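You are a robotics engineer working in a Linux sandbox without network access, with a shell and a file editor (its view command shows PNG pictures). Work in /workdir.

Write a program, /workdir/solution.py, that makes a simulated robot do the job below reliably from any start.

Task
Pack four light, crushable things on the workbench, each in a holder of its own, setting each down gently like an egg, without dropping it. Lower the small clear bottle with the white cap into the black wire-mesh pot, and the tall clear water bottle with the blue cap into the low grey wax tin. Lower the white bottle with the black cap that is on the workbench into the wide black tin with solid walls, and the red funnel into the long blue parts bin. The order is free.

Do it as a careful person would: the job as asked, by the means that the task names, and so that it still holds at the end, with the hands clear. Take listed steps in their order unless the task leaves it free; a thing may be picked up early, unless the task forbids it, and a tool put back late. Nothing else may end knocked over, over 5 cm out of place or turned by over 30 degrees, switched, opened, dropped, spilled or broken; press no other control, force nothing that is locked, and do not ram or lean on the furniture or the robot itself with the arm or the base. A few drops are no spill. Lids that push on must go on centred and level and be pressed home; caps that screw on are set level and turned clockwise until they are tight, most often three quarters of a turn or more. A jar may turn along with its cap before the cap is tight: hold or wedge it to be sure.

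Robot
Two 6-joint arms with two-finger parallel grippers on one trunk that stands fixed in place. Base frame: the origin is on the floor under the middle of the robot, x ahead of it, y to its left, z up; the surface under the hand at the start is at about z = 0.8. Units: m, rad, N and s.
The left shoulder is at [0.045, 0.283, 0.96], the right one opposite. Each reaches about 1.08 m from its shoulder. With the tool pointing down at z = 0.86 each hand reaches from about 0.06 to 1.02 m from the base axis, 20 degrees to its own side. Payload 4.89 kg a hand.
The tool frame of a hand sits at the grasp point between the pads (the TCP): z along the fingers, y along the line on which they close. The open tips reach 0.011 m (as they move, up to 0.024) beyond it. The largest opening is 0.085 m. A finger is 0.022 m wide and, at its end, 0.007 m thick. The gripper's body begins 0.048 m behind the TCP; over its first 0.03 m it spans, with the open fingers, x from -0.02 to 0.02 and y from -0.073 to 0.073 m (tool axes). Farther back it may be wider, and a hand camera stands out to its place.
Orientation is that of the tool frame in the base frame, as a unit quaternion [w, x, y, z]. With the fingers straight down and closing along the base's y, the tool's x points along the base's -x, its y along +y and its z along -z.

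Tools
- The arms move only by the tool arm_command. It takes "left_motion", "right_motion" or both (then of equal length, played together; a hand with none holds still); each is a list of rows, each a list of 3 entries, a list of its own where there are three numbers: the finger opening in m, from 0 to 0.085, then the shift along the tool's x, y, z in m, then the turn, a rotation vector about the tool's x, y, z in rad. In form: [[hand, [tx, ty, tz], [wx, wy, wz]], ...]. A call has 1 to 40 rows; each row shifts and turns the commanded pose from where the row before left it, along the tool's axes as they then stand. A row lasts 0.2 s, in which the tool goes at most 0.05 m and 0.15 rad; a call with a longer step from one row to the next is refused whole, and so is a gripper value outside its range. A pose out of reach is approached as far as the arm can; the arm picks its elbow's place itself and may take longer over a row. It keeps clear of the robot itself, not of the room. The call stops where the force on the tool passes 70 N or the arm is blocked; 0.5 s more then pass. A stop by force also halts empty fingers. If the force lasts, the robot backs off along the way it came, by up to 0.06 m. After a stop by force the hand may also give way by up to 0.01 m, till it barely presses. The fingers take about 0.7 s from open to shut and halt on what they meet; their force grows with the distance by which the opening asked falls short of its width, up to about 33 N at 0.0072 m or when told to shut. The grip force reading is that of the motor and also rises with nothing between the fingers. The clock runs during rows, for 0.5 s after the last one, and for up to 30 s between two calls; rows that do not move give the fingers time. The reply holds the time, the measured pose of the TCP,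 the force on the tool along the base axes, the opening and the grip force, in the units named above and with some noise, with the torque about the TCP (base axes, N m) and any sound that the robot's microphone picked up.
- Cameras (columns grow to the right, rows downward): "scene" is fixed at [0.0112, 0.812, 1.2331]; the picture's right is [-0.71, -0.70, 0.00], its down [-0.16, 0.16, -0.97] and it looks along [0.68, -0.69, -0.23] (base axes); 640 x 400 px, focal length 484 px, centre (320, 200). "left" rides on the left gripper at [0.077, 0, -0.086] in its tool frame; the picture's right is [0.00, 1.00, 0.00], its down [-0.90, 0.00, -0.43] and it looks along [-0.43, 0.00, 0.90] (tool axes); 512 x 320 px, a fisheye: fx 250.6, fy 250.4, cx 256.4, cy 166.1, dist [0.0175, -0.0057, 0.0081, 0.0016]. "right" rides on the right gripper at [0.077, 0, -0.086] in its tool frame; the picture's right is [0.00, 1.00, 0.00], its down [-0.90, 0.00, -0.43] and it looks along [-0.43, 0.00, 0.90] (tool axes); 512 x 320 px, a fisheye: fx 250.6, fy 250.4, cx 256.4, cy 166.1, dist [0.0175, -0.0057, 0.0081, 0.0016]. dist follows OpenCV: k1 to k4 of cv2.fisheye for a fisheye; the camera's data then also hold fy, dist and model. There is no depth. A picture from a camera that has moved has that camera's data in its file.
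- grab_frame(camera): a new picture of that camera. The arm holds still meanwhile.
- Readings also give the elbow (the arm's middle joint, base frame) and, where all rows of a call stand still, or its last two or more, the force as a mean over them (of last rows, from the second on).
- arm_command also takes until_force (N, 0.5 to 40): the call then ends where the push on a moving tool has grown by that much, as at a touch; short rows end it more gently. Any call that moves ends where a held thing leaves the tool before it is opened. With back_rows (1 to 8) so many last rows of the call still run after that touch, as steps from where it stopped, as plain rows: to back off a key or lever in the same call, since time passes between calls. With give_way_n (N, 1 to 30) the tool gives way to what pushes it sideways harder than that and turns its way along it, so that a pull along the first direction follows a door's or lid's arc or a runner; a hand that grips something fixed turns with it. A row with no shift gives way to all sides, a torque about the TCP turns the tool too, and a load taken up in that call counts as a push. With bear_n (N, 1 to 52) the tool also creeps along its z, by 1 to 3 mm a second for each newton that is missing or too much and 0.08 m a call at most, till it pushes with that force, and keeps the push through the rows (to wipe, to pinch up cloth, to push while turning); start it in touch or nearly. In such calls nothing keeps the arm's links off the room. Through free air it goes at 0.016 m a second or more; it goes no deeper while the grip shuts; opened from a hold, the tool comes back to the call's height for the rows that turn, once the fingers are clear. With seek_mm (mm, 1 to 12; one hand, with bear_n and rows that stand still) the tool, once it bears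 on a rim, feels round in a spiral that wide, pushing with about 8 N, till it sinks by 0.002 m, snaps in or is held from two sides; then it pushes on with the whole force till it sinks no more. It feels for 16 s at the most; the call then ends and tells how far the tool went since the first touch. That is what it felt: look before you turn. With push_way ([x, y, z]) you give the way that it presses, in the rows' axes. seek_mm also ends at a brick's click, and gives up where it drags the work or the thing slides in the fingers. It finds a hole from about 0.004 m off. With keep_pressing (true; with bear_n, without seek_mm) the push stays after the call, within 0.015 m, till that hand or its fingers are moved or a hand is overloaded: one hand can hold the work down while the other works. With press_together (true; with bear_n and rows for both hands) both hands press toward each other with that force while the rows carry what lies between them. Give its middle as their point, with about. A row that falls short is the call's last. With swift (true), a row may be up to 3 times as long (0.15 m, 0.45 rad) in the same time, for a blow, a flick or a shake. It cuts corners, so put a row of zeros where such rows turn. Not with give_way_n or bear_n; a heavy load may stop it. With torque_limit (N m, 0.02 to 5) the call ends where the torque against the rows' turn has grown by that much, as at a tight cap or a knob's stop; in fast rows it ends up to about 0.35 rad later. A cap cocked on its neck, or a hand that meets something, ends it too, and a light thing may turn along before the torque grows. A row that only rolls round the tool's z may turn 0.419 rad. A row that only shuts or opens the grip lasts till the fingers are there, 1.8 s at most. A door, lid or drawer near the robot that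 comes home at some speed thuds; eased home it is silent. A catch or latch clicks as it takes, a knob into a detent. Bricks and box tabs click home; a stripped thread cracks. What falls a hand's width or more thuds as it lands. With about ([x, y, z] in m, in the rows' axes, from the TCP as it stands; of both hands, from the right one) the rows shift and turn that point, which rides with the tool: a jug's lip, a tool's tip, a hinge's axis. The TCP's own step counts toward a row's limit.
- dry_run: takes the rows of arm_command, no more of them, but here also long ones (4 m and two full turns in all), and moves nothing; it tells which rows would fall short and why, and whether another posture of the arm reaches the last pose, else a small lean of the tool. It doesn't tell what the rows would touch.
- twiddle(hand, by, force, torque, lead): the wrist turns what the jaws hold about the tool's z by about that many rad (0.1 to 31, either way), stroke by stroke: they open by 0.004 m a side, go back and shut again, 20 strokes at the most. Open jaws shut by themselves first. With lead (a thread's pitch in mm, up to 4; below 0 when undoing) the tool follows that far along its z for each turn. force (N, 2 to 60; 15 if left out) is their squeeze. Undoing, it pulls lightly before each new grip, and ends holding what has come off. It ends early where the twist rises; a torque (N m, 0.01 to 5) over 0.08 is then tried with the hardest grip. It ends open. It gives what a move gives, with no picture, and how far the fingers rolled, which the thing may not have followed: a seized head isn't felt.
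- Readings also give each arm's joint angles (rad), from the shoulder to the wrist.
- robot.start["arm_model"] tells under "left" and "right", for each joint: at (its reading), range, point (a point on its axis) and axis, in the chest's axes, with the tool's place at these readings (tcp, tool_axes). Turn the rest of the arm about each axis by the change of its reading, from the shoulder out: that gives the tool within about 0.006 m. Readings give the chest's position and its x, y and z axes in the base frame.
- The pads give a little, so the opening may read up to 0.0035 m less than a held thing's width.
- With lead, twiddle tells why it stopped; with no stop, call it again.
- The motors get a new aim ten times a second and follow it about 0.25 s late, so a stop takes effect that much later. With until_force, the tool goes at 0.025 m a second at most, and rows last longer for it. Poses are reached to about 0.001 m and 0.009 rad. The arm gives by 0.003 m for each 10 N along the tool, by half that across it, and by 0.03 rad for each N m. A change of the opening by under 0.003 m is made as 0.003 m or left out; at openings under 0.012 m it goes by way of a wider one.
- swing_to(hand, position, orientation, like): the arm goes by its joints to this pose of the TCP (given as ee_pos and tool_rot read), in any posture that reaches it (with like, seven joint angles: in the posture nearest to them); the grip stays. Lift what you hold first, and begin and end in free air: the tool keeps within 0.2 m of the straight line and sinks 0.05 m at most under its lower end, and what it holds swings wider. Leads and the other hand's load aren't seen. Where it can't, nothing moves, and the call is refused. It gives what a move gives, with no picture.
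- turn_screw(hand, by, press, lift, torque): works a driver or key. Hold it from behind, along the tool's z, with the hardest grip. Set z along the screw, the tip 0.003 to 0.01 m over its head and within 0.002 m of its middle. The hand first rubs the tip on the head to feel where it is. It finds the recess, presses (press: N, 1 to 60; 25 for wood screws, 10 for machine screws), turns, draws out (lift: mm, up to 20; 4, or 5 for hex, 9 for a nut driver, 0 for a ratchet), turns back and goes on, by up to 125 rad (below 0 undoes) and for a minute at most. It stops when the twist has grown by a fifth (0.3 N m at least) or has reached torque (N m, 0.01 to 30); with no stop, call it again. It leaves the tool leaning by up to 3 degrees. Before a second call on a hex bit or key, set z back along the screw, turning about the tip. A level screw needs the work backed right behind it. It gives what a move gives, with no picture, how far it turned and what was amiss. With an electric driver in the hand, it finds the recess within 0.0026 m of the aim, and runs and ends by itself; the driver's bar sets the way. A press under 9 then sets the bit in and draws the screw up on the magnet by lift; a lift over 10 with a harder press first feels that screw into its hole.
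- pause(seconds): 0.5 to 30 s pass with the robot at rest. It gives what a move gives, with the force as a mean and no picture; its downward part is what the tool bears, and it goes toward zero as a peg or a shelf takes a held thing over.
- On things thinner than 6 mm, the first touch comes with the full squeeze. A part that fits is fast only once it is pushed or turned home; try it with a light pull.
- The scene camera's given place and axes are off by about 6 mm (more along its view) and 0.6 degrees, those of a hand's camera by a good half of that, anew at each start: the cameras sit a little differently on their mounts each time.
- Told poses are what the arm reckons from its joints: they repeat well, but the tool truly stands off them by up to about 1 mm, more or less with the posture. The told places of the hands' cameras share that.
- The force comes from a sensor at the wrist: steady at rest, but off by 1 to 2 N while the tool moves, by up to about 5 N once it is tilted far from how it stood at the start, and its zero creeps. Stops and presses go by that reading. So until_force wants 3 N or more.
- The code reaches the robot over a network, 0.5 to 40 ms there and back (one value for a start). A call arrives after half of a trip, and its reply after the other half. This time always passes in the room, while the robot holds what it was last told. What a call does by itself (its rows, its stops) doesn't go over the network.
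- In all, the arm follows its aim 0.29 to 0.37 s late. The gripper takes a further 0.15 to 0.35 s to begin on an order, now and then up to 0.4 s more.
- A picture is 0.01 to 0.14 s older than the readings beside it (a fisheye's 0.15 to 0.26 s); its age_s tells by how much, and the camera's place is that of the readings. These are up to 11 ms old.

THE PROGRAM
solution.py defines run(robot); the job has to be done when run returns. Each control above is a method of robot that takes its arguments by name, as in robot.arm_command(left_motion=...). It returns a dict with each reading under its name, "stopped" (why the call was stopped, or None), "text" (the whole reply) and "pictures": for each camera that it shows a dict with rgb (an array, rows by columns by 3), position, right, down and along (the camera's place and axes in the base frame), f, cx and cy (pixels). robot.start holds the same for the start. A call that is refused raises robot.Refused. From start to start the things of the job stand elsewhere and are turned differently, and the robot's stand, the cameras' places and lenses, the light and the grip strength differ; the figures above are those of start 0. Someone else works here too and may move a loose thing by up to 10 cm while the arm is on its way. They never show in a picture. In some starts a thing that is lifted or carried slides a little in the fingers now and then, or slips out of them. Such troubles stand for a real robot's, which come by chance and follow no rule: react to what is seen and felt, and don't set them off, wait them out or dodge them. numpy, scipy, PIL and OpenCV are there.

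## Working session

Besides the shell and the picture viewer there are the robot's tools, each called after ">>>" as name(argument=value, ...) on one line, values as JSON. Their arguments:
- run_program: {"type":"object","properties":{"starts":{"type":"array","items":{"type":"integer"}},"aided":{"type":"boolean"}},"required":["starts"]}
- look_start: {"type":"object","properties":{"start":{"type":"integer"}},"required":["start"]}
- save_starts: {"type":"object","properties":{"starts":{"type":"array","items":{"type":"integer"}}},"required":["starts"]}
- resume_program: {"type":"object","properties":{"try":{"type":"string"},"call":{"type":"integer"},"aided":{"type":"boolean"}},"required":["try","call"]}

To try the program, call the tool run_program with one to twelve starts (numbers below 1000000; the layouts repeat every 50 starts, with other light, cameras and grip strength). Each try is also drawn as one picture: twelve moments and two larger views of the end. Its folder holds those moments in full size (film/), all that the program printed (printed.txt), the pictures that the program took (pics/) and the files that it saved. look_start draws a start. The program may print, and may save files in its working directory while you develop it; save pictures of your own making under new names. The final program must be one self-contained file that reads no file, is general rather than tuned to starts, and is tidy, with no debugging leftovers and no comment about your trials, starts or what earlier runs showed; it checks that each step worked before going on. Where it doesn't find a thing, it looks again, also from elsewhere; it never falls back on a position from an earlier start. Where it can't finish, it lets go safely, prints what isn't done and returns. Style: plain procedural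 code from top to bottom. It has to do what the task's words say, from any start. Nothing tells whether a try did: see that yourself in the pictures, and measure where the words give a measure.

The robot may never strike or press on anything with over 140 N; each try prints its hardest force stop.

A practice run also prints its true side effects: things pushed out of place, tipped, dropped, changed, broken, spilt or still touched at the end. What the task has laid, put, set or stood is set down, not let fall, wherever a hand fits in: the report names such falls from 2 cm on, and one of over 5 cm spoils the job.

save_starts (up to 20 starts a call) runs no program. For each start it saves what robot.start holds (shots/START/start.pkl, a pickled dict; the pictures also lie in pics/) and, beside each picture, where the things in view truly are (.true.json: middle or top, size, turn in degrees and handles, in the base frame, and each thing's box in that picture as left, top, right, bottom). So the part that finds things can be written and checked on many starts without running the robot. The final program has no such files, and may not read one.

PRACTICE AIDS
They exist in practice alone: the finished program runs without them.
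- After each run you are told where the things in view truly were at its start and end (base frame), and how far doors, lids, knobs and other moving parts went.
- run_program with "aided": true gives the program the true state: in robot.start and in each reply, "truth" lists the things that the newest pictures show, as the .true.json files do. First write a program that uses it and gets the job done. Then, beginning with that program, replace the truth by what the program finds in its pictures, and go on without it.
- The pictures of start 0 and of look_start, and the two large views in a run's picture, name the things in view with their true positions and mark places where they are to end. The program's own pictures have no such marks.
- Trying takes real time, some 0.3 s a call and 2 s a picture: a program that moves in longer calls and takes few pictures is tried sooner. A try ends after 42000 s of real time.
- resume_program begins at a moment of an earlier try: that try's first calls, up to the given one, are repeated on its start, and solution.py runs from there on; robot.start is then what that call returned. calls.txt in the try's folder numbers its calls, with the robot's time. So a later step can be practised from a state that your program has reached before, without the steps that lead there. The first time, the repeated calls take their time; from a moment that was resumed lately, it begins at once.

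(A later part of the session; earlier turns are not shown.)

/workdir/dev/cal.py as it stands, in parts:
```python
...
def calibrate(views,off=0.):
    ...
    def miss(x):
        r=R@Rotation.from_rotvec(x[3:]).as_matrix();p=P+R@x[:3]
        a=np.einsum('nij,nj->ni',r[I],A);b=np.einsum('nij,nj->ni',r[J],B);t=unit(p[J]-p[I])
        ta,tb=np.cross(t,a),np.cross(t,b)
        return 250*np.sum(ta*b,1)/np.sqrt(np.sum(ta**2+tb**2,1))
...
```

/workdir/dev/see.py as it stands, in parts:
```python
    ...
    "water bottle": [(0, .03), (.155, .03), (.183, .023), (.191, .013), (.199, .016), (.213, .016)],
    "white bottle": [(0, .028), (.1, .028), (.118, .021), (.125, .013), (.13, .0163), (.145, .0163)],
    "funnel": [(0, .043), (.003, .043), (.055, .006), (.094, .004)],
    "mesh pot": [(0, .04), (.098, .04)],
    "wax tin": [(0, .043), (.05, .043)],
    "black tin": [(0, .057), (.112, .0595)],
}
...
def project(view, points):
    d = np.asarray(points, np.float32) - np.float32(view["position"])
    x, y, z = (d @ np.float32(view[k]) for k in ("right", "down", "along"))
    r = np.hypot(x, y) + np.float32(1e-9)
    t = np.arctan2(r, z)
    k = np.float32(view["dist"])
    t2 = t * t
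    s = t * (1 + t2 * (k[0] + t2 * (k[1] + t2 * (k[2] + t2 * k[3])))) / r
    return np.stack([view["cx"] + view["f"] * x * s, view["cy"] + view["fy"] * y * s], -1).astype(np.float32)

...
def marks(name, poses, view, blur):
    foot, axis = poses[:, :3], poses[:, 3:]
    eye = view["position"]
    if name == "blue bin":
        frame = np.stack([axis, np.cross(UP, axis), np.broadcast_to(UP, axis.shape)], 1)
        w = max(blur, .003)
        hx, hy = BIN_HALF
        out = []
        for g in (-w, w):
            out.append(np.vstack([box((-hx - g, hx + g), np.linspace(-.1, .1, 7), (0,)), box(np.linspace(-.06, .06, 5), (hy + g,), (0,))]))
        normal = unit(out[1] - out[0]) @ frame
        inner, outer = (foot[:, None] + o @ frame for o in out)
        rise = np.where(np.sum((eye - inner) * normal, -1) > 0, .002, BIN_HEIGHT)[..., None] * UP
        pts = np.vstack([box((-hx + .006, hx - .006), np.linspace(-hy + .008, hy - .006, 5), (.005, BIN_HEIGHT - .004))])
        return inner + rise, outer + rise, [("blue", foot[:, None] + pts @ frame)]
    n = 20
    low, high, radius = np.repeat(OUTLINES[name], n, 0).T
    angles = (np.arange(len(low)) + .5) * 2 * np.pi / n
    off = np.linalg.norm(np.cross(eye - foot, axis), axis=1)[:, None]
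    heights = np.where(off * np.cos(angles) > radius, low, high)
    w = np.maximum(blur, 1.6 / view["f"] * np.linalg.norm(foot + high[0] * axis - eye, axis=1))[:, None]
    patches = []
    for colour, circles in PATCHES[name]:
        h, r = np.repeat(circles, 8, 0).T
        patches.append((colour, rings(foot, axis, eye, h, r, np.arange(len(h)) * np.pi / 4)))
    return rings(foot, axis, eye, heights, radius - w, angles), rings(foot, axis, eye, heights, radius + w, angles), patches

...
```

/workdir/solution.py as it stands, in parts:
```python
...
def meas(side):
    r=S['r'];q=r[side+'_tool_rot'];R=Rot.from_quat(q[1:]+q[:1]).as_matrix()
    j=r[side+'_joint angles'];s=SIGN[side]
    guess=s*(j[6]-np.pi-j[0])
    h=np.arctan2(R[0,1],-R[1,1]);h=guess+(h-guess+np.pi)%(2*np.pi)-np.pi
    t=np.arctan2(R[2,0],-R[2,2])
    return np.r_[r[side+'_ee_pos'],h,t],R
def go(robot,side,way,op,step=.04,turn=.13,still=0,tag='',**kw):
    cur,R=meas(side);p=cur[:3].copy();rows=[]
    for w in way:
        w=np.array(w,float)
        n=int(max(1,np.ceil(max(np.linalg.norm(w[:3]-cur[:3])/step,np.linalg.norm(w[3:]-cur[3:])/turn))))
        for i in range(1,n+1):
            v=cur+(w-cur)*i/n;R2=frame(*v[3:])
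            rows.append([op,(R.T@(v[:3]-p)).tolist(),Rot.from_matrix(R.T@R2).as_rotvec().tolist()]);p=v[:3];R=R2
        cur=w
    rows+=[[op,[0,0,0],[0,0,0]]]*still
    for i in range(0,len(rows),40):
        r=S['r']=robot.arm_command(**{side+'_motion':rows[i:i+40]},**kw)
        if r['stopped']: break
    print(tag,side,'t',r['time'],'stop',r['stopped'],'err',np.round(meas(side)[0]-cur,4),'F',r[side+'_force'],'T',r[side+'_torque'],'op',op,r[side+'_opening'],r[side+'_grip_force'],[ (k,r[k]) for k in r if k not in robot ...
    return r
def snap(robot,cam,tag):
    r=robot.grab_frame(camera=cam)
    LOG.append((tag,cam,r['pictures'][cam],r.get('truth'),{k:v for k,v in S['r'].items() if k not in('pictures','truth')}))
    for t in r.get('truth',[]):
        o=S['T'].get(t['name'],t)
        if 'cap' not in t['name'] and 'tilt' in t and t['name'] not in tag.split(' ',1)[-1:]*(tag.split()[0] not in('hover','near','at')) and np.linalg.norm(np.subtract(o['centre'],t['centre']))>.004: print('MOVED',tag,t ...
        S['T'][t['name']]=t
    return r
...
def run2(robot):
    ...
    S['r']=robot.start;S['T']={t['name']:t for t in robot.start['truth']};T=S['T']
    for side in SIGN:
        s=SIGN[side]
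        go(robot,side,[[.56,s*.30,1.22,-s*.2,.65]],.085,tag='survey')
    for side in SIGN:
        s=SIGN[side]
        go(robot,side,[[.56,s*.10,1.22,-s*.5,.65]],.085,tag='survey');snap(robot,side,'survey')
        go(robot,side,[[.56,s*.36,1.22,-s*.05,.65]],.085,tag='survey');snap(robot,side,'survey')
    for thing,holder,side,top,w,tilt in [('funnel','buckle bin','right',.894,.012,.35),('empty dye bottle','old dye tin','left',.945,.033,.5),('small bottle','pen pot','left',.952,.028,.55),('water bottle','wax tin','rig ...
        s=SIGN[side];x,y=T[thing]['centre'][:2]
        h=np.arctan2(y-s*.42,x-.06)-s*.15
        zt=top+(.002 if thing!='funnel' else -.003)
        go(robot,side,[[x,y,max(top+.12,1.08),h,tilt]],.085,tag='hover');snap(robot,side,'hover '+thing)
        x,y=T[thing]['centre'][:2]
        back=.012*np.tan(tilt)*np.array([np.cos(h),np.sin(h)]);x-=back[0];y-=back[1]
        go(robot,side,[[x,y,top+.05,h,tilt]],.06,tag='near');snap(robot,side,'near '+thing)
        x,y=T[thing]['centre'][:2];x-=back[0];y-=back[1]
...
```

```bash
cd /workdir; cat > dev/main.py <<'E'
"""Pack three bottles and a funnel, each into its own holder.

A hand pose is (x, y, z, heading, lean). The jaws always close along a level line, the hand's
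camera is on the side that the heading names, and the fingers lean from straight down toward it.
A leaning hand reaches the holders, and its camera then looks straight down on what it grips.
A place is (x, y, z, ax, ay, az): the middle of a thing's foot and its axis, or, for the bin,
the level direction across it.
"""
import itertools

import cv2
import numpy as np
from scipy.optimize import least_squares
from scipy.spatial import cKDTree
from scipy.spatial.transform import Rotation

UP = np.array([0.0, 0.0, 1.0])
BENCH = 0.8
HOLDER_FLOOR = 0.004
SAFE_Z = 1.09
SIDES = {"left": 1, "right": -1}
HOLDER = {"funnel": "blue bin", "white bottle": "black tin",
          "small bottle": "mesh pot", "water bottle": "wax tin"}

# Shapes of the round things, as (height, radius) from the foot up.
PROFILE = {
    "small bottle": [(0, .0228), (.11, .0228), (.122, .018), (.128, .012), (.139, .0143), (.152, .0143)],
    "water bottle": [(0, .03), (.155, .03), (.183, .023), (.191, .013), (.199, .016), (.213, .016)],
    "white bottle": [(0, .028), (.1, .028), (.118, .021), (.125, .013), (.13, .0163), (.145, .0163)],
    "funnel": [(0, .043), (.003, .043), (.055, .006), (.094, .004)],
    "mesh pot": [(0, .04), (.098, .04)],
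    "wax tin": [(0, .043), (.05, .043)],
    "black tin": [(0, .059), (.112, .059)],
}
BIN_HALF = (.075, .1175)
BIN_HEIGHT = .125
# The stiff part that is gripped, cap or spout: its height and width.
GRIP = {"small bottle": (.145, .0286), "water bottle": (.206, .0319),
        "white bottle": (.138, .0327), "funnel": (.077, .0128)}
PAD_DEPTH = .014
SQUEEZE = .0025
# How far off the middle of its holder a thing can stand.
PLAY = {"small bottle": .015, "water bottle": .011, "white bottle": .017, "funnel": .025}

# What a camera sees of a thing: outlines of cylinders (low, high, radius),
# and colours on circles (height, radius).
OUTLINES = {
    "small bottle": [(.139, .152, .0143)],
    "water bottle": [(.199, .213, .016)],
    "white bottle": [(.13, .145, .0163)],
    "funnel": [(.001, .003, .043)],
    "mesh pot": [(.002, .097, .04), (.097, .097, .04), (.003, .003, .039)],
    "wax tin": [(.001, .05, .043), (.05, .05, .0425)],
    "black tin": [(.001, .112, .0585), (.112, .112, .045)],
}
PATCHES = {
    "small bottle": [("white", [(.152, .004), (.152, .01)])],
    "water bottle": [("sky", [(.213, .005), (.213, .012)])],
    "white bottle": [("black", [(.145, .005), (.145, .012)]), ("white", [(.108, .024)])],
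    "funnel": [("red", [(.006, .037), (.03, .02), (.055, .002)])],
    "mesh pot": [("black", [(.004, .02), (.004, .033)])],
    "wax tin": [("metal", [(.047, .037), (.004, .037)])],
    "black tin": [("black", [(.112, .052), (.112, .037), (.01, .05)])],
}
SEEN = .18


class Trouble(Exception):
    """A step did not work."""


# ---------------------------------------------------------------- geometry

def ramp(x, zero, one):
    return np.clip((x - zero) / (one - zero), 0, 1)


def unit(v):
    return v / (np.linalg.norm(v, axis=-1, keepdims=True) + 1e-12)


def lattice(xs, ys, zs):
    return np.stack(np.meshgrid(xs, ys, zs, indexing="ij"), -1).reshape(-1, 3)


def apart(a, b):
    return np.linalg.norm(a[..., :2] - b[..., :2], axis=-1)


def at_height(pose, z):
    return np.r_[pose[:2], z, pose[3:]]


def surface(name, place):
    """Points on the walls of a thing."""
    foot, axis = place[:3], place[3:]
    if name == "blue bin":
        (hx, hy), zs = BIN_HALF, np.linspace(0, BIN_HEIGHT, 12)
        local = np.vstack([lattice((-hx, hx), np.linspace(-hy, hy, 24), zs),
                           lattice(np.linspace(-hx, hx, 16), (-hy, hy), zs)])
        return foot + local @ np.array([axis, np.cross(UP, axis), UP])
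    heights, radii = np.transpose(PROFILE[name])
    h, angle = lattice(np.linspace(0, heights[-1], 20), np.arange(24) * np.pi / 12, 0).T[:2]
    r = np.interp(h, heights, radii)
    across = unit(np.cross(axis, np.eye(3)[np.argmin(abs(axis))]))
    return foot + np.c_[h, r * np.cos(angle), r * np.sin(angle)] @ np.array([axis, across, np.cross(axis, across)])


def seat(places, name):
    """Where a thing stands once it is packed."""
    return np.r_[places[HOLDER[name]][:2], BENCH + HOLDER_FLOOR, UP]


def tool_axes(poses):
    """The tool's x, y and z as rows."""
    ch, sh = np.cos(poses[..., 3]), np.sin(poses[..., 3])
    cl, sl = np.cos(poses[..., 4]), np.sin(poses[..., 4])
    return np.stack([np.stack([cl * ch, cl * sh, sl], -1), np.stack([sh, -ch, 0 * ch], -1),
                     np.stack([sl * ch, sl * sh, -cl], -1)], -2)


def hand_at(point, heading, lean):
    """The hand pose that has this point between the pads."""
    pose = np.r_[point, heading, lean]
    pose[:3] -= PAD_DEPTH * tool_axes(pose)[2]
    return pose


def hand_on(name, place, heading, lean):
    return hand_at(place[:3] + GRIP[name][0] * place[3:], heading, lean)


# ---------------------------------------------------------------- pictures

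def project(view, points):
    d = np.float32(points) - np.float32(view["eye"])
    x, y, z = (d @ axis for axis in np.float32(view["axes"].T))
    r = np.hypot(x, y) + 1e-9
    t = np.arctan2(r, z)
    k, t2 = np.float32(view["dist"]), t * t
    s = t * (1 + t2 * (k[0] + t2 * (k[1] + t2 * (k[2] + t2 * k[3])))) / r
    return np.float32(np.stack([view["cx"] + view["f"] * x * s, view["cy"] + view["fy"] * y * s], -1))


def sample(image, pixels):
    return cv2.remap(image, pixels, None, cv2.INTER_LINEAR)


def without(view, *solids):
    """The view with the parts that these solids cover left out."""
    free = view["free"].copy()
    for points in solids:
        cv2.fillConvexPoly(free, cv2.convexHull(np.int32(np.round(project(view, points)))), 0)
    return dict(view, free=free)


def gripper_solids(opening):
    tip, half = .025 - .013 * (opening / .085) ** 2, opening / 2
    pad = lattice((-.013, .013), (half - .001, half + .011), (tip - .045, tip + .002))
    link = np.vstack([lattice((-.02, .02), (half - .002, half + .024), (tip - .042, tip - .06)),
                      lattice((-.02, .02), (.006, .073), -.075)])
    palm = lattice((-.03, .03), (-.05, .05), (-.055, -.08))
    return [palm, pad, link, pad * [1, -1, 1], link * [1, -1, 1]]


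def tool_rotation(reading, side):
    return Rotation.from_quat(np.roll(reading[side + "_tool_rot"], -1)).as_matrix()


def make_view(picture, reading, side):
    """A picture with its camera, its edges, and its colours as they differ from the bench's wood."""
    u, _, vt = np.linalg.svd(np.c_[picture["right"], picture["down"], picture["along"]])
    rows, cols = np.indices(picture["rgb"].shape[:2])
    in_lens = np.hypot(cols - picture["cx"], rows - picture["cy"]) < 1.1 * picture["f"]
    view = dict(picture, eye=np.array(picture["position"]), axes=u @ vt, free=np.float32(in_lens))
    view = without(view, *(reading[side + "_ee_pos"] + points @ tool_rotation(reading, side).T
                           for points in gripper_solids(reading[side + "_opening"])))

    log = np.log(cv2.GaussianBlur(np.float32(picture["rgb"]), (0, 0), .6) + 8)
    tone = np.stack([log[..., 1], log[..., 0] - log[..., 1], log[..., 2] - log[..., 1]], -1)
    pixels = project(view, lattice(np.arange(.6, 1, .01), np.arange(-.55, .6, .01), BENCH)[None])
    wood = sample(tone, pixels)[sample(view["free"], pixels) > .99]
    wood = wood[(wood[:, 0] > 4) & (abs(wood[:, 1] - .1) < .2) & (abs(wood[:, 2] + .15) < .25)]
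    tone -= np.median(wood if len(wood) > 30 else tone[view["free"] > 0], 0)

    light, red, blue = np.moveaxis(tone, -1, 0)
    grey = ramp(np.hypot(red + .09, blue - .15), .165, .085)
    cool = ramp(blue - red, .45, .75) * ramp(red, -.05, -.2)
    view.update(white=grey * ramp(light, -.5, .2), black=grey * ramp(light, .1, -.5),
                metal=np.maximum(grey, .6 * ramp(red, -.08, -.14)) * ramp(light, -.8, -.3),
                sky=cool * ramp(light, -.7, -.2), blue=cool, red=ramp(red - np.maximum(blue, 0), .3, .65))

    tone = tone * np.float32([1, 2, 2])
    gx, gy = (cv2.Sobel(tone, -1, i, 1 - i, scale=1 / 8) for i in (1, 0))
    grain = np.stack([gx * gx - gy * gy, 2 * gx * gy, gx * gx + gy * gy], -1).sum(2)
    grain = cv2.GaussianBlur(grain, (0, 0), 1)
    view.update(tone=tone, grain=grain[..., :2] / (grain[..., 2:] + .02 ** 2))
    return view


def remounted(view, mount):
    """The view with its camera shifted and turned to where it truly sits."""
    return dict(view, eye=view["eye"] + view["axes"] @ mount[:3],
                axes=view["axes"] @ Rotation.from_rotvec(mount[3:]).as_matrix())


def fit_mount(views):
    """The camera's shift and turn on its mount that make the rays to the same features meet."""
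    sift = cv2.SIFT_create(contrastThreshold=.015, enable_precise_upscale=True)
    features = {}
    for i, view in enumerate(views):
        keys, codes = sift.detectAndCompute(cv2.cvtColor(view["rgb"], cv2.COLOR_RGB2GRAY),
                                            cv2.erode(np.uint8(view["free"]), np.ones((15, 15))))
        if len(keys) > 10:
            lens = np.array([[view["f"], 0, view["cx"]], [0, view["fy"], view["cy"]], [0, 0, 1]])
            flat = cv2.fisheye.undistortPoints(np.array([[k.pt for k in keys]]), lens, np.array(view["dist"]))[0]
            features[i] = unit(np.c_[flat, np.ones(len(flat))]), codes
    pairs = [(i, j, features[i][0][best.queryIdx], features[j][0][best.trainIdx])
             for i, j in itertools.combinations(features, 2)
             for best, second in cv2.BFMatcher().knnMatch(features[i][1], features[j][1], k=2)
             if best.distance < .75 * second.distance]
    mount, spread = np.zeros(6), np.repeat([.003, .006], 3)
    if len(pairs) < 100:
        return mount
    first, second, ray1, ray2 = map(np.array, zip(*pairs))
    axes, eyes = np.array([v["axes"] for v in views]), np.array([v["eye"] for v in views])

    def miss(guess):
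        turned, shifted = axes @ Rotation.from_rotvec(guess[3:]).as_matrix(), eyes + axes @ guess[:3]
        a, b = np.einsum("nij,nj->ni", turned[first], ray1), np.einsum("nij,nj->ni", turned[second], ray2)
        base = shifted[second] - shifted[first]
        na, nb = np.cross(base, a), np.cross(base, b)
        return views[0]["f"] * np.sum(na * b, 1) / np.sqrt(np.sum(na ** 2 + nb ** 2, 1) + 1e-12)

    for limit in (10, 3, 1):
        good = abs(miss(mount)) < limit
        mount = least_squares(lambda guess: np.r_[miss(guess)[good], .3 * guess / spread], mount,
                              loss="soft_l1", f_scale=limit / 3, x_scale=spread).x
    return mount


# ---------------------------------------------------------------- finding things

def around(places, eye, heights, radii, angles):
    """Points round the axes of these places; the angle counts from the side that faces the eye."""
    foot, axis = places[:, :3], places[:, 3:]
    across = unit(np.cross(axis, eye - foot + 1e-6))
    frame = np.float32(np.stack([axis, np.cross(across, axis), across], 1))
    local = np.stack(np.broadcast_arrays(heights, radii * np.cos(angles), radii * np.sin(angles)), -1)
    return np.float32(foot[:, None]) + np.float32(local) @ frame


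def bin_marks(places, view, blur):
    foot, axis = places[:, None, :3], places[:, 3:]
    frame = np.stack([axis, np.cross(UP, axis), np.broadcast_to(UP, axis.shape)], 1)
    (hx, hy), width = BIN_HALF, max(blur, .003)
    inner, outer = (foot + np.vstack([lattice((-hx - w, hx + w), np.linspace(-.1, .1, 7), 0),
                                      lattice(np.linspace(-.06, .06, 7), hy + w, 0)]) @ frame
                    for w in (-width, width))
    facing = np.sum((view["eye"] - inner) * (outer - inner), -1, keepdims=True) > 0
    rise = np.where(facing, .002, BIN_HEIGHT) * UP
    walls = lattice((.006 - hx, hx - .006), np.linspace(.008 - hy, hy - .006, 5), (.005, BIN_HEIGHT - .004))
    return inner + rise, outer + rise, [("blue", foot + walls @ frame)]


def marks(name, places, view, blur):
    """Points just inside and just outside a thing's outlines, and points of known colour."""
    if name == "blue bin":
        return bin_marks(places, view, blur)
    eye, foot, axis = view["eye"], places[:, :3], places[:, 3:]
    low, high, radius = np.repeat(OUTLINES[name], 20, 0).T
    angles = (np.arange(len(low)) + .5) * np.pi / 10
    off_axis = np.linalg.norm(np.cross(eye - foot, axis), axis=1, keepdims=True)
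    heights = np.where(off_axis * np.cos(angles) > radius, low, high)
    pixel = np.linalg.norm(foot + high[0] * axis - eye, axis=1, keepdims=True) / view["f"]
    width = np.maximum(blur, 1.6 * pixel)
    patches = []
    for colour, circles in PATCHES[name]:
        h, r = np.repeat(circles, 8, 0).T
        patches.append((colour, around(places, eye, h, r, np.arange(len(h)) * np.pi / 4)))
    return (around(places, eye, heights, radius - width, angles),
            around(places, eye, heights, radius + width, angles), patches)


def likeness(name, places, views, blur, exact=True):
    """From 0 to 1, how much the views look as if the thing were at each of these places."""
    sums = counts = nearest = 0
    for view in views:
        inner, outer, patches = marks(name, places, view, blur)
        a, b = project(view, inner), project(view, outer)
        contrast = np.sum((sample(view["tone"], a) - sample(view["tone"], b)) ** 2, -1)
        edge = contrast / (contrast + .2 ** 2)
        if exact:
            dx, dy = np.moveaxis(unit(b - a), -1, 0)
            cos, sin = np.moveaxis(sample(view["grain"], (a + b) / 2), -1, 0)
            edge *= ramp(cos * (dx * dx - dy * dy) + sin * 2 * dx * dy, .3, .85)
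        terms = [(edge, sample(view["free"], a) * sample(view["free"], b) > .99)]
        for colour, points in patches:
            pixels = project(view, points)
            terms.append((sample(view[colour], pixels), sample(view["free"], pixels) > .99))
        weight = np.linalg.norm(places[:, :3] - view["eye"], axis=1) ** -3
        sums = sums + weight * np.array([(value * shown).mean(1) for value, shown in terms])
        counts = counts + weight * np.array([shown.mean(1) for _, shown in terms])
        nearest = np.maximum(nearest, weight)
    return np.prod(sums / np.maximum(counts, .55 * nearest), 0)


def nearby(name, place, reach, step):
    """Places on a level grid round this one; the bin may also be turned."""
    shifts = lattice(*(np.arange(-r, r + 1e-6, step) for r in np.broadcast_to(reach, 2)), 0)
    turns = np.arange(-3, 4) * 10 * step if name == "blue bin" else [0]
    return np.vstack([np.c_[place[:3] + shifts, np.tile(Rotation.from_rotvec(turn * UP).apply(place[3:]), (len(shifts), 1))]
                      for turn in turns])


def find(name, views, guess, reach, taken=None):
    """The best place for the thing within reach of the guess and off the taken points, and its likeness."""
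    step = .012 if name == "blue bin" else .005
    places = nearby(name, guess, reach, step)
    rough = np.concatenate([likeness(name, places[i:i + 4000], views, .7 * step, exact=False)
                            for i in range(0, len(places), 4000)])
    if taken is not None:
        radius = BIN_HALF[0] if name == "blue bin" else PROFILE[name][0][1]
        rough[cKDTree(taken[:, :2]).query(places[:, :2], distance_upper_bound=radius)[0] < radius - .008] = -1
    found = []
    while len(found) < 6 and (not found or rough.max() > 0):
        place = places[np.argmax(rough)]
        rough[apart(places, place) < 5 * step] = -1
        for fine in (step / 2.5, step / 10):
            close = nearby(name, place, 4 * fine, fine)
            scores = likeness(name, close, views, fine)
            place = close[np.argmax(scores)]
        found.append((place, scores.max()))
    return max(found, key=lambda item: item[1])


# ---------------------------------------------------------------- planning

def arm_base(side):
    return np.array([.06, SIDES[side] * .42, .96])


def arm_balls(side, poses, opening):
    """Whether the arm reaches all these poses, and the middles and radii of balls that cover it."""
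    sign, base, axes = SIDES[side], arm_base(side), tool_axes(poses)
    wrist = poses[:, :3] - .242 * axes[:, 2]
    d = wrist - base
    bearing = np.arctan2(d[:, 1], d[:, 0]) + sign * np.arcsin(.134 / np.maximum(apart(wrist, base), .134))
    sideways = np.c_[-np.sin(bearing), np.cos(bearing), 0 * bearing]
    link = np.cross(axes[:, 2], sideways)
    knuckle = wrist - .1 * unit(link)
    forearm_end = knuckle + sign * .127 * sideways
    stretch = np.linalg.norm(forearm_end - base, axis=1)
    roll = sign * np.arctan2(-np.sum(axes[:, 1] * link, 1), -np.sum(axes[:, 0] * link, 1))
    wound = abs(roll - np.pi - sign * (poses[:, 3] - bearing))
    reaches = np.all((stretch < .8) & (stretch > .25) & (abs(roll) < 3) & (wound < 2)
                     & (np.linalg.norm(link, axis=1) > .4))

    half = opening / 2
    finger = np.array([(0, half + .002, .012, .012), (0, half + .004, -.01, .013), (0, half + .01, -.035, .02),
                       (0, .028 + half / 2, -.062, .024), (0, .04, -.09, .028)])
    hand = np.vstack([finger, finger * [1, -1, 1, 1],
                      [(0, 0, -.075, .03), (0, 0, -.115, .042), (0, 0, -.16, .045), (0, 0, -.2, .045),
                       (0, 0, -.242, .06), (.08, 0, -.095, .035)]])
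    joints = np.stack([knuckle, (knuckle + forearm_end) / 2, forearm_end], 1)
    middles = np.concatenate([poses[:, None, :3] + hand[:, :3] @ axes, joints], 1)
    return reaches, middles, np.r_[hand[:, 3], .06, .06, .06]


def clearance(side, poses, opening, obstacles):
    """The arm's least distance from the obstacles and the bench in these poses; -1 if out of reach."""
    reaches, middles, radii = arm_balls(side, np.array(poses), opening)
    if not reaches:
        return -1
    return np.min(np.minimum(obstacles.query(middles)[0], middles[..., 2] - BENCH + .01) - radii)


def others(places, *names):
    """Points on all known things but the named ones."""
    return np.vstack([np.zeros((1, 3))] + [surface(n, place) for n, place in places.items() if n not in names])


def column(pose, top):
    return [at_height(pose, z) for z in np.linspace(pose[2], top, 8)]


def lookout(pose):
    """A pose short of this one, from which the held thing does not hide what is under this one."""
    back = .05 + .12 * pose[4]
    return pose - np.r_[back * np.cos(pose[3]), back * np.sin(pose[3]), 0, 0, 0]


def carry_height(name, way, points):
    """How high the hand goes along the way for the held thing to clear these points."""
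    track = np.vstack([np.linspace(a[:2], b[:2], 25) for a, b in zip(way, way[1:])])
    near = cKDTree(track).query(points[:, :2])[0] < PROFILE[name][0][1] + .04
    return max(SAFE_Z, np.max(points[near, 2], initial=BENCH) + GRIP[name][0] + .045)


def plan_job(places, name, sides=SIDES, leans=(.3, .42, .54, .66, .78, .9)):
    """The hand, lean and headings that take a thing to its holder with the most room to spare."""
    points = others(places, name)
    obstacles, opening = cKDTree(points), GRIP[name][1] + .026
    best = {"worth": -9, "room": -1}
    for side, lean in itertools.product(sides, leans):
        ends = []
        for place in (places[name], seat(places, name)):
            d = place[:2] - arm_base(side)[:2]
            options = []
            for turn in np.arange(.12, 1.6, .18):
                pose = hand_on(name, place, np.arctan2(d[1], d[0]) - SIDES[side] * turn, lean)
                room = clearance(side, column(pose, SAFE_Z), opening, obstacles)
                options.append((min(room, .025) - .006 * turn - .01 * np.linalg.norm(d), room, pose))
            ends.append(max(options, key=lambda option: option[0]))
        (worth1, room1, take), (worth2, room2, put) = ends
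        worth = worth1 + worth2 + min(room1, room2, .015) - .01 * abs(lean - .45)
        if worth > best["worth"]:
            way = [take, lookout(put), put]
            height = carry_height(name, way, points)
            if clearance(side, [at_height(pose, height) for pose in way], opening, obstacles) > 0:
                best = {"worth": worth, "room": min(room1, room2), "side": side, "take": take, "put": put}
    return best


def next_job(places, names):
    """The first thing of the order in which the things are least in each other's way."""
    worth = {}
    for name in names:
        rest = [n for n in names if n != name]
        for count in range(len(names)):
            for packed in itertools.combinations(rest, count):
                then = {**places, **{n: seat(places, n) for n in packed}}
                worth[name, frozenset(packed)] = plan_job(then, name)["worth"]
    return max(itertools.permutations(names),
               key=lambda order: round(sum(worth[n, frozenset(order[:i])] for i, n in enumerate(order)), 3))[0]


# ---------------------------------------------------------------- moving and looking

def hand_pose(rig, side):
    reading = rig["reading"]
    r, joints = tool_rotation(reading, side), reading[side + "_joint angles"]
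    wound = SIDES[side] * (joints[6] - np.pi - joints[0])
    heading = wound + (np.arctan2(r[0, 1], -r[1, 1]) - wound + np.pi) % (2 * np.pi) - np.pi
    return np.r_[reading[side + "_ee_pos"], heading, np.arctan2(r[2, 0], -r[2, 2])]


def play(rig, side, steps, **options):
    """Run these shifts and turns; returns why they were stopped, or None."""
    rows = [[float(rig["opening"][side]), list(map(float, shift)), list(map(float, turn))] for shift, turn in steps]
    for i in range(0, len(rows), 40):
        try:
            rig["reading"] = rig["robot"].arm_command(**{side + "_motion": rows[i:i + 40]}, **options)
        except rig["robot"].Refused as refusal:
            raise Trouble(f"a move was refused: {refusal}") from refusal
        if rig["reading"]["stopped"]:
            return rig["reading"]["stopped"]
    return None


def steps_through(rig, side, poses):
    position, axes = rig["reading"][side + "_ee_pos"], tool_rotation(rig["reading"], side).T
    steps = []
    for pose in poses:
        steps.append((axes @ (pose[:3] - position), Rotation.from_matrix(axes @ tool_axes(pose).T).as_rotvec()))
        position, axes = pose[:3], tool_axes(pose)
    return steps


def move(rig, side, goal, stride=.04):
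    """Go straight to the pose, starting and ending softly, and come to rest there."""
    start = hand_pose(rig, side)
    change = goal - start
    count = 2 + int(np.pi / 2 * max(np.linalg.norm(change[:3]), np.linalg.norm(change[3:]) / 3.2) / stride)
    shares = np.r_[(1 - np.cos(np.linspace(0, np.pi, count + 1)[1:])) / 2, 1, 1]
    stopped = play(rig, side, steps_through(rig, side, start + shares[:, None] * change))
    if np.linalg.norm(hand_pose(rig, side)[:3] - goal[:3]) > .006:
        raise Trouble(f"the {side} hand did not arrive: {stopped or 'out of reach'}")


def feel_down(rig, side, goal, stride):
    """Sink to the pose; returns whether something stopped the hand before."""
    start = hand_pose(rig, side)
    count = 1 + int(abs(start[2] - goal[2]) / stride)
    poses = [at_height(goal, z) for z in np.linspace(start[2], goal[2], count + 1)[1:]]
    return play(rig, side, steps_through(rig, side, poses), until_force=3) is not None


def set_jaws(rig, side, opening):
    rig["opening"][side] = min(opening, .085)
    play(rig, side, [(np.zeros(3), np.zeros(3))] * 4)


def rise(rig, side):
    pose = hand_pose(rig, side)
    if pose[2] < SAFE_Z - .005:
        move(rig, side, at_height(pose, SAFE_Z), .025)


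def park(rig, side):
    rest = np.array([.52, SIDES[side] * .42, 1.22, -SIDES[side] * .15, .65])
    rise(rig, side)
    if np.linalg.norm(hand_pose(rig, side) - rest) > .03:
        rig["opening"][side] = .085
        move(rig, side, rest)


def look(rig, side):
    picture = rig["robot"].grab_frame(camera=side)["pictures"][side]
    return remounted(make_view(picture, rig["reading"], side), rig["mount"][side])


def tour(rig, side, stops):
    """Pictures from these poses, given for the left hand, and from the parking pose."""
    views = []
    rise(rig, side)
    rig["opening"][side] = .085
    for stop in stops:
        move(rig, side, np.multiply(stop, [1, SIDES[side], 1, SIDES[side], 1]))
        views.append(look(rig, side))
    park(rig, side)
    return views + [look(rig, side)]


def first_look(rig):
    """Turn each camera to the far side of its hand, and calibrate it with pictures taken on the way."""
    views = []
    for side in SIDES:
        raw = tour(rig, side, [(.68, .26, 1.16, -3.1, 0), (.68, .34, 1.13, -2.3, .25), (.74, .28, 1.12, -1.5, .45),
                               (.78, .24, 1.12, -.6, .3), (.56, .1, 1.22, -.6, .65)])
        rig["mount"][side] = fit_mount(raw)
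        views += [remounted(view, rig["mount"][side]) for view in raw]
    return views


def search(views, places, names):
    """Enter the named things where the views show them, anywhere on the bench."""
    for name in ("funnel", "water bottle", "white bottle", "blue bin", "black tin", "small bottle", "mesh pot", "wax tin"):
        if name in names:
            guess = np.r_[.77, 0, BENCH, (1, 0, 0) if name == "blue bin" else UP]
            clear = views
            if name not in HOLDER:
                clear = [without(view, *(surface(n, places[n]) for n in HOLDER if n in places)) for view in views]
            place, score = find(name, clear, guess, (.28, .66), others(places, name))
            print("search", name, place.round(3), round(score, 2))  # DEV
            if score > SEEN:
                places[name] = place


def follow(view, places, name):
    """Find a thing again round its last place; returns how far from there it is."""
    place, score = find(name, [view], places[name], .13, others(places, name))
    shift = apart(place, places[name])
    print("follow", name, place.round(4), round(score, 2), "shift", shift.round(4))  # DEV
    if score < SEEN:
        del places[name]
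        raise Trouble(f"the {name} is not where it was")
    places[name] = place
    return shift


# ---------------------------------------------------------------- packing

def holds(rig, side):
    return (rig["reading"][side + "_grip_force"] > 1.5
            and rig["reading"][side + "_opening"] > rig["opening"][side] + .001)


def approach(rig, places, name):
    """Bring the open jaws just over a thing that two looks in a row show at the same place."""
    for _ in range(8):
        plan = plan_job(places, name)
        print("plan", name, plan)  # DEV
        if plan["room"] < 0:
            raise Trouble("no hand has room for it")
        side, take = plan["side"], plan["take"]
        park(rig, "left" if side == "right" else "right")
        rise(rig, side)
        rig["opening"][side] = GRIP[name][1] + .026
        move(rig, side, at_height(take, max(SAFE_Z, take[2] + .1)))
        if follow(look(rig, side), places, name) > .008:
            continue
        take = hand_on(name, places[name], *take[3:])
        move(rig, side, at_height(take, take[2] + .05), .025)
        if follow(look(rig, side), places, name) < .003:
            return plan
    raise Trouble("it does not stand still")


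def grasp(rig, places, name, plan):
    side, width = plan["side"], GRIP[name][1]
    take = hand_on(name, places[name], *plan["take"][3:])
    for _ in range(2):
        if not feel_down(rig, side, take, .005):
            break
    if hand_pose(rig, side)[2] > take[2] + .004:
        raise Trouble("the fingers met something on the way down")
    place, score = find(name, [look(rig, side)], places[name], .015)
    print("at", name, place.round(4), round(score, 2))  # DEV
    if score < SEEN / 2 or apart(place, places[name]) > .005:
        raise Trouble("it is not between the fingers")
    set_jaws(rig, side, width + .005)
    set_jaws(rig, side, width - SQUEEZE)
    if not holds(rig, side) or rig["reading"][side + "_opening"] > width + .004:
        raise Trouble("the fingers did not close on it")


def carry(rig, places, name, plan):
    """Bring the held thing over its holder; returns the hand pose that stands it on the holder's floor."""
    side, holder = plan["side"], HOLDER[name]
    heading, lean = plan["put"][3:]
    del places[name]
    for attempt in range(8):
        put = hand_on(name, seat(places, name), heading, lean)
        here = hand_pose(rig, side)
        height = carry_height(name, [here, lookout(put), put], others(places))
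        for pose in (here, lookout(put)):
            move(rig, side, at_height(pose, height), .025)
            if not holds(rig, side):
                raise Trouble("it slipped out of the fingers")
        view = look(rig, side)
        here = hand_pose(rig, side)
        hanging = np.r_[here[:3] + PAD_DEPTH * tool_axes(here)[2] - GRIP[name][0] * UP, UP]
        held, score = find(name, [view], hanging, .01)
        print("held", name, (held - hanging).round(4), round(score, 2))  # DEV
        if follow(without(view, surface(name, held)), places, holder) < .006:
            put = hand_on(name, seat(places, name) + hanging - held, heading, lean)
            move(rig, side, at_height(put, height), .025)
            look(rig, side)  # DEV
            return put
    raise Trouble(f"the {holder} does not stand still")


def set_down(rig, places, name, side, put):
    """Lower the held thing till it is felt to stand, let go, and see that it is in its holder."""
    feel_down(rig, side, at_height(put, put[2] + .012), .005)
    feel_down(rig, side, at_height(put, put[2] - .008), .001)
    print("touch", (hand_pose(rig, side) - put).round(4))  # DEV
    if hand_pose(rig, side)[2] > put[2] + .02:
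        raise Trouble("it met something above the holder's floor")
    set_jaws(rig, side, GRIP[name][1] + .005)
    set_jaws(rig, side, GRIP[name][1] + .026)
    move(rig, side, at_height(put, max(SAFE_Z, put[2] + .07)), .025)
    places[name], score = find(name, [look(rig, side)], seat(places, name), .1)
    print("after", name, places[name].round(4), round(score, 2))  # DEV
    if score < SEEN or apart(places[name], seat(places, name)) > PLAY[name] + .005:
        raise Trouble("it is not seen in its holder")


def run(robot):
    rig = {"robot": robot, "reading": robot.start, "opening": dict.fromkeys(SIDES, .085),
           "mount": {side: np.zeros(6) for side in SIDES}}
    places, left = {}, list(HOLDER)
    search(first_look(rig), places, [*HOLDER, *HOLDER.values()])
    print("mount", {k: (v * 1000).round(1) for k, v in rig["mount"].items()})  # DEV
    while left:
        name = next_job(places, left)
        plan = approach(rig, places, name)
        grasp(rig, places, name, plan)
        set_down(rig, places, name, plan["side"], carry(rig, places, name, plan))
        left.remove(name)
    for side in SIDES:
        tour(rig, side, [(.56, .1, 1.22, -.6, .65)])
E
cat > dev/harness.py <<'E'


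# ---- dev harness
import pickle as _pk, traceback as _tb, sys as _sys, time as _time
_f = open('trace.txt', 'w'); _LOG = []; _run = run; _RIG = {}
_TN={'small bottle':'small bottle','water bottle':'water bottle','empty dye bottle':'white bottle','funnel':'funnel','pen pot':'mesh pot','wax tin':'wax tin','old dye tin':'black tin','buckle bin':'blue bin'}
np.set_printoptions(suppress=True, precision=4, linewidth=200)
def print(*a): _f.write(' '.join(map(str, a)) + '\n'); _f.flush()
def _where():
    f = _sys._getframe(2); out = []; name = ''
    while f and f.f_code.co_name != 'run':
        out.append(f.f_code.co_name); name = f.f_locals.get('name', name)
        if 'rig' in f.f_locals: _RIG['rig'] = f.f_locals['rig']
        f = f.f_back
    return '/'.join(out[::-1]), name
class _R:
    def __init__(s, r): s.r = r; s.start = r.start; s.Refused = r.Refused; s.last = r.start; s.n = 0
    def __getattr__(s, k): return getattr(s.r, k)
    def arm_command(s, **k):
        w = _where()
        if '_fault' in globals(): k = _fault(s, w, k)
        r = s.last = s.r.arm_command(**k); s.n += 1
        side = 'left' if 'left_motion' in k else 'right'
        extra = [(a, r[a]) for a in r if a not in s.start and not any(x in a for x in ('joints', 'mean', 'stopped', 'truth'))]
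        print('  #%d' % s.n, w[0], side, 't', r['time'], r[side + '_ee_pos'], 'F', r[side + '_force'], 'op %.4f' % k[side + '_motion'][-1][0], r[side + '_opening'], r[side + '_grip_force'], (r['stopped'] or '')[:75], extra or '')
        return r
    def grab_frame(s, camera):
        r = s.r.grab_frame(camera=camera); s.n += 1; w = _where()
        tr = {_TN[t['name']]: t for t in r.get('truth', []) if t['name'] in _TN}
        _LOG.append((w, camera, r['pictures'][camera], r.get('truth', []), {k: v for k, v in s.last.items() if k not in ('pictures', 'truth')}))
        print('  #%d' % s.n, 'pic', len(_LOG) - 1, w, [(n, t['centre'], t['tilt']) for n, t in tr.items() if n in (w[1], HOLDER.get(w[1]))])
        return r
def run(robot):
    try: _run(_R(robot))
    except Exception: print('CRASH', _tb.format_exc())
    print('cpu', _time.process_time())
    _pk.dump((_LOG, _RIG['rig']['mount']), open('log.pkl', 'wb'))
E
cat > dev/build.sh <<'E'
cd /workdir
if [ "$1" = final ]; then grep -v '# DEV$' dev/main.py > solution.py; else cat dev/main.py dev/harness.py $1 > solution.py; fi
python3 -m py_compile solution.py
E
sh dev/build.sh; cat > dev/plantest.py <<'E'
import sys,json,time;sys.path.insert(0,'dev')
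from main import *
TN={'small bottle':'small bottle','water bottle':'water bottle','empty dye bottle':'white bottle','funnel':'funnel','pen pot':'mesh pot','wax tin':'wax tin','old dye tin':'black tin','buckle bin':'blue bin'}
def tpose(t):
    c=np.array(t['centre'][:2]);a=np.radians(t['yaw']);d=np.array([np.cos(a),np.sin(a)])
    if t['name']=='funnel': c=c-.0075*d
    return np.r_[c,t['foot_top_z'][0],np.r_[d,0] if t['name']=='buckle bin' else UP]
def layout(s): return {TN[t['name']]:tpose(t) for c in('scene','left','right') for t in json.load(open(f'shots/{s}/pics/000_{c}.true.json'))['things'] if t['name'] in TN}
if __name__=='__main__':
  for s in range(20):
    P=layout(s);left=list(HOLDER);o=[];t0=time.time()
    while left:
        n=next_job(P,left);p=plan_job(P,n);P[n]=seat(P,n);left.remove(n)
        o.append('%s %s %.0f l%.2f h%.1f/%.1f'%(n[:5],p['side'][0],p['room']*1000,p['take'][4],p['take'][3],p['put'][3]))
    print(s,' | '.join(o),'%.0fs'%(time.time()-t0))
E
python3 dev/plantest.py
```

```text
0 funne r 28 l0.30 h0.1/0.3 | white l 30 l0.42 h-0.4/-0.1 | small l 31 l0.42 h-0.7/-0.5 | water r 95 l0.42 h0.6/0.5 5s
1 funne r 28 l0.30 h0.1/0.3 | white l 30 l0.42 h-0.7/-0.1 | small l 42 l0.42 h-0.3/-0.6 | water r 92 l0.42 h0.7/0.5 4s
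2 funne r 28 l0.30 h0.1/0.3 | white l 30 l0.42 h-0.1/-0.2 | small l 42 l0.42 h-0.6/-0.5 | water r 101 l0.42 h0.7/0.6 4s
3 funne r 27 l0.30 h0.2/0.3 | white l 30 l0.42 h-0.4/-0.1 | small l 42 l0.42 h-0.2/-0.5 | water r 108 l0.42 h0.7/0.6 4s
4 funne r 26 l0.30 h0.7/0.3 | white l 30 l0.42 h-0.5/-0.2 | small l 42 l0.42 h-0.7/-0.4 | water r 104 l0.42 h0.6/0.6 5s
5 funne r 28 l0.30 h0.3/0.3 | white l 30 l0.42 h-0.1/-0.3 | small l 42 l0.42 h-0.6/-0.4 | water r 134 l0.42 h0.6/0.6 5s
6 funne r 30 l0.30 h0.2/0.2 | white l 30 l0.42 h-0.6/-0.4 | small l 42 l0.42 h-0.7/-0.5 | water r 106 l0.42 h0.6/0.5 5s
7 funne r 30 l0.30 h0.5/0.2 | white l 30 l0.42 h-0.4/-0.4 | small l 42 l0.42 h-0.6/-0.5 | water r 98 l0.42 h0.6/0.5 5s
8 funne r 28 l0.30 h0.6/0.3 | white l 30 l0.42 h-0.5/-0.2 | water r 64 l0.66 h0.8/0.6 | small l 42 l0.42 h-0.6/-0.4 4s
9 funne r 28 l0.30 h0.3/0.3 | white l 30 l0.42 h-0.7/-0.3 | small l 42 l0.42 h-0.3/-0.5 | water r 79 l0.66 h0.6/0.5 4s
10 funne r 27 l0.30 h0.5/0.3 | white l 30 l0.42 h-0.1/-0.1 | small l 42 l0.42 h-0.6/-0.3 | water l 81 l0.54 h-0.7/-0.6 4s
11 funne r 30 l0.30 h0.2/0.2 | white l 30 l0.42 h-0.3/-0.2 | small l 42 l0.42 h-0.7/-0.5 | water r 89 l0.42 h0.6/0.4 4s
12 funne r 26 l0.30 h-0.1/0.2 | white l 30 l0.42 h-0.1/-0.3 | small r 42 l0.42 h0.6/0.7 | water r 86 l0.42 h0.3/0.4 4s
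13 funne r 28 l0.30 h0.2/0.3 | white l 30 l0.42 h-0.1/-0.2 | small l 42 l0.42 h-0.3/-0.5 | water r 108 l0.42 h0.6/0.5 4s
14 funne r 28 l0.30 h0.4/0.3 | white l 30 l0.42 h-0.3/-0.2 | small l 42 l0.42 h-0.6/-0.3 | water r 116 l0.42 h0.6/0.5 4s
15 funne r 28 l0.30 h0.4/0.3 | white l 30 l0.42 h-0.4/-0.1 | small l 42 l0.42 h-0.7/-0.4 | water r 128 l0.42 h0.6/0.5 5s
16 funne r 27 l0.30 h0.4/0.3 | white l 30 l0.42 h-0.3/-0.1 | small l 42 l0.42 h-0.5/-0.5 | water r 83 l0.42 h0.7/0.5 5s
17 funne r 25 l0.30 h0.5/0.3 | white l 30 l0.42 h-0.6/-0.2 | water r 91 l0.66 h0.8/0.6 | small l 42 l0.42 h-0.6/-0.5 5s
18 funne r 27 l0.30 h0.5/0.3 | white l 30 l0.42 h0.0/-0.2 | small l 42 l0.42 h-0.4/-0.4 | water r 86 l0.42 h0.7/0.5 5s
19 funne r 27 l0.30 h0.2/0.3 | white l 30 l0.42 h-0.1/-0.2 | small l 42 l0.42 h-0.4/-0.5 | water l 98 l0.42 h-0.7/-0.6 4s
```

>>> run_program(starts=[10,8], aided=true)

```text
start 10: the program ran to its end; ended at 125 s after 63 calls; force stops 0; side effects: none; picture: runs/005_start10/film.png
truly, at the start (base frame, m): empty dye bottle middle [0.673, 0.451, 0.871], turned 14.0 degrees; old dye tin middle [0.872, 0.415, 0.856], turned 95.0 degrees; small bottle middle [0.761, 0.083, 0.874], turned -85.0 degrees; pen pot middle [0.869, 0.266, 0.849], turned 147.0 degrees; water bottle middle [0.819, -0.068, 0.905], turned -3.0 degrees; wax tin middle [0.879, 0.036, 0.825], turned 102.0 degrees; funnel middle [0.672, -0.196, 0.847], turned -17.0 degrees; buckle bin middle [0.86, -0.25, 0.862], turned 0.0 degrees; dye bottle cap middle [0.673, 0.451, 0.938], turned 14.0 degrees; bottle cap middle [0.761, 0.083, 0.945], turned -85.0 degrees; bottle cap middle [0.819, -0.068, 1.006], turned -3.0 degrees
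truly, at the end (base frame, m): empty dye bottle middle [0.673, 0.451, 0.871], turned 14.0 degrees; old dye tin middle [0.872, 0.415, 0.856], turned 95.0 degrees; small bottle middle [0.761, 0.083, 0.874], turned -85.0 degrees; pen pot middle [0.869, 0.266, 0.849], turned 147.0 degrees; water bottle middle [0.819, -0.068, 0.905], turned -3.0 degrees; wax tin middle [0.879, 0.036, 0.825], turned 102.0 degrees; funnel middle [0.672, -0.196, 0.847], turned -17.0 degrees; buckle bin middle [0.86, -0.25, 0.862], turned 0.0 degrees; bottle cap middle [0.819, -0.068, 1.006], turned -3.0 degrees; bottle cap middle [0.761, 0.083, 0.945], turned -85.0 degrees; dye bottle cap middle [0.673, 0.451, 0.938], turned 14.0 degrees; sponge middle [0.99, -0.2, 0.816]; sanding block middle [0.98, -0.08, 0.808], turned 84.0 degrees; leather offcut middle [0.89, -0.45, 0.801], its own corners [[0.92, -0.471, 0.801], [0.926, -0.453, 0.801], [0.86, -0.429, 0.801], [0.854, -0.447, 0.801]], 100% lying open; wooden edge slicker middle [1.048, -0.09, 0.813], turned 92.0 degrees; dye roller middle [1.001, 0.057, 0.821], turned to -0.0 degrees (shut 0.0, open 360.0)
truly, parts that move: roller box flap turns from 0 (shut) to 115 (open) degrees: -0 at the start, -0 to -0 on the way, -0 at the end; dye roller turns from 0 (shut) to 360 (open) degrees: -0 at the start, -0 to -0 on the way, -0 at the end; desk fan vanes turns from 0 (shut) to 180 (open) degrees: 0 at the start, 0 to 0 on the way, 0 at the end

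start 8: the program ran to its end; ended at 129 s after 63 calls; force stops 0; side effects: none; picture: runs/005_start8/film.png
truly, at the start (base frame, m): empty dye bottle middle [0.724, 0.173, 0.871], turned 141.0 degrees; old dye tin middle [0.908, 0.392, 0.856], turned -74.0 degrees; small bottle middle [0.806, 0.053, 0.874], turned -101.0 degrees; pen pot middle [0.941, 0.172, 0.849], turned -95.0 degrees; water bottle middle [0.721, 0.065, 0.905], turned -65.0 degrees; wax tin middle [0.905, -0.03, 0.825], turned 41.0 degrees; funnel middle [0.728, -0.096, 0.847], turned -82.0 degrees; buckle bin middle [0.91, -0.3, 0.862], turned 0.0 degrees; bottle cap middle [0.721, 0.065, 1.006], turned -65.0 degrees; dye bottle cap middle [0.724, 0.173, 0.938], turned 141.0 degrees; bottle cap middle [0.806, 0.053, 0.945], turned -101.0 degrees
truly, at the end (base frame, m): empty dye bottle middle [0.724, 0.173, 0.871], turned 141.0 degrees; old dye tin middle [0.908, 0.392, 0.856], turned -74.0 degrees; small bottle middle [0.806, 0.053, 0.874], turned -101.0 degrees; pen pot middle [0.941, 0.172, 0.849], turned -95.0 degrees; water bottle middle [0.721, 0.065, 0.905], turned -65.0 degrees; wax tin middle [0.905, -0.03, 0.825], turned 41.0 degrees; funnel middle [0.728, -0.096, 0.847], turned -82.0 degrees; buckle bin middle [0.91, -0.3, 0.862], turned 0.0 degrees; bottle cap middle [0.806, 0.053, 0.945], turned -101.0 degrees; bottle cap middle [0.721, 0.065, 1.006], turned -65.0 degrees; dye bottle cap middle [0.724, 0.173, 0.938], turned 141.0 degrees; sanding block middle [1.03, -0.13, 0.808], turned 84.0 degrees; dye roller middle [1.051, 0.007, 0.821], turned to -0.0 degrees (shut 0.0, open 360.0); roller box middle [1.05, 0.03, 0.816], turned -90.0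 degrees; sponge middle [1.04, -0.25, 0.816]; roller box flap middle [1.057, 0.054, 0.831], turned to -0.0 degrees (shut 0.0, open 115.0)
truly, parts that move: roller box flap turns from 0 (shut) to 115 (open) degrees: -0 at the start, -0 to -0 on the way, -0 at the end; dye roller turns from 0 (shut) to 360 (open) degrees: -0 at the start, -0 to -0 on the way, -0 at the end
```

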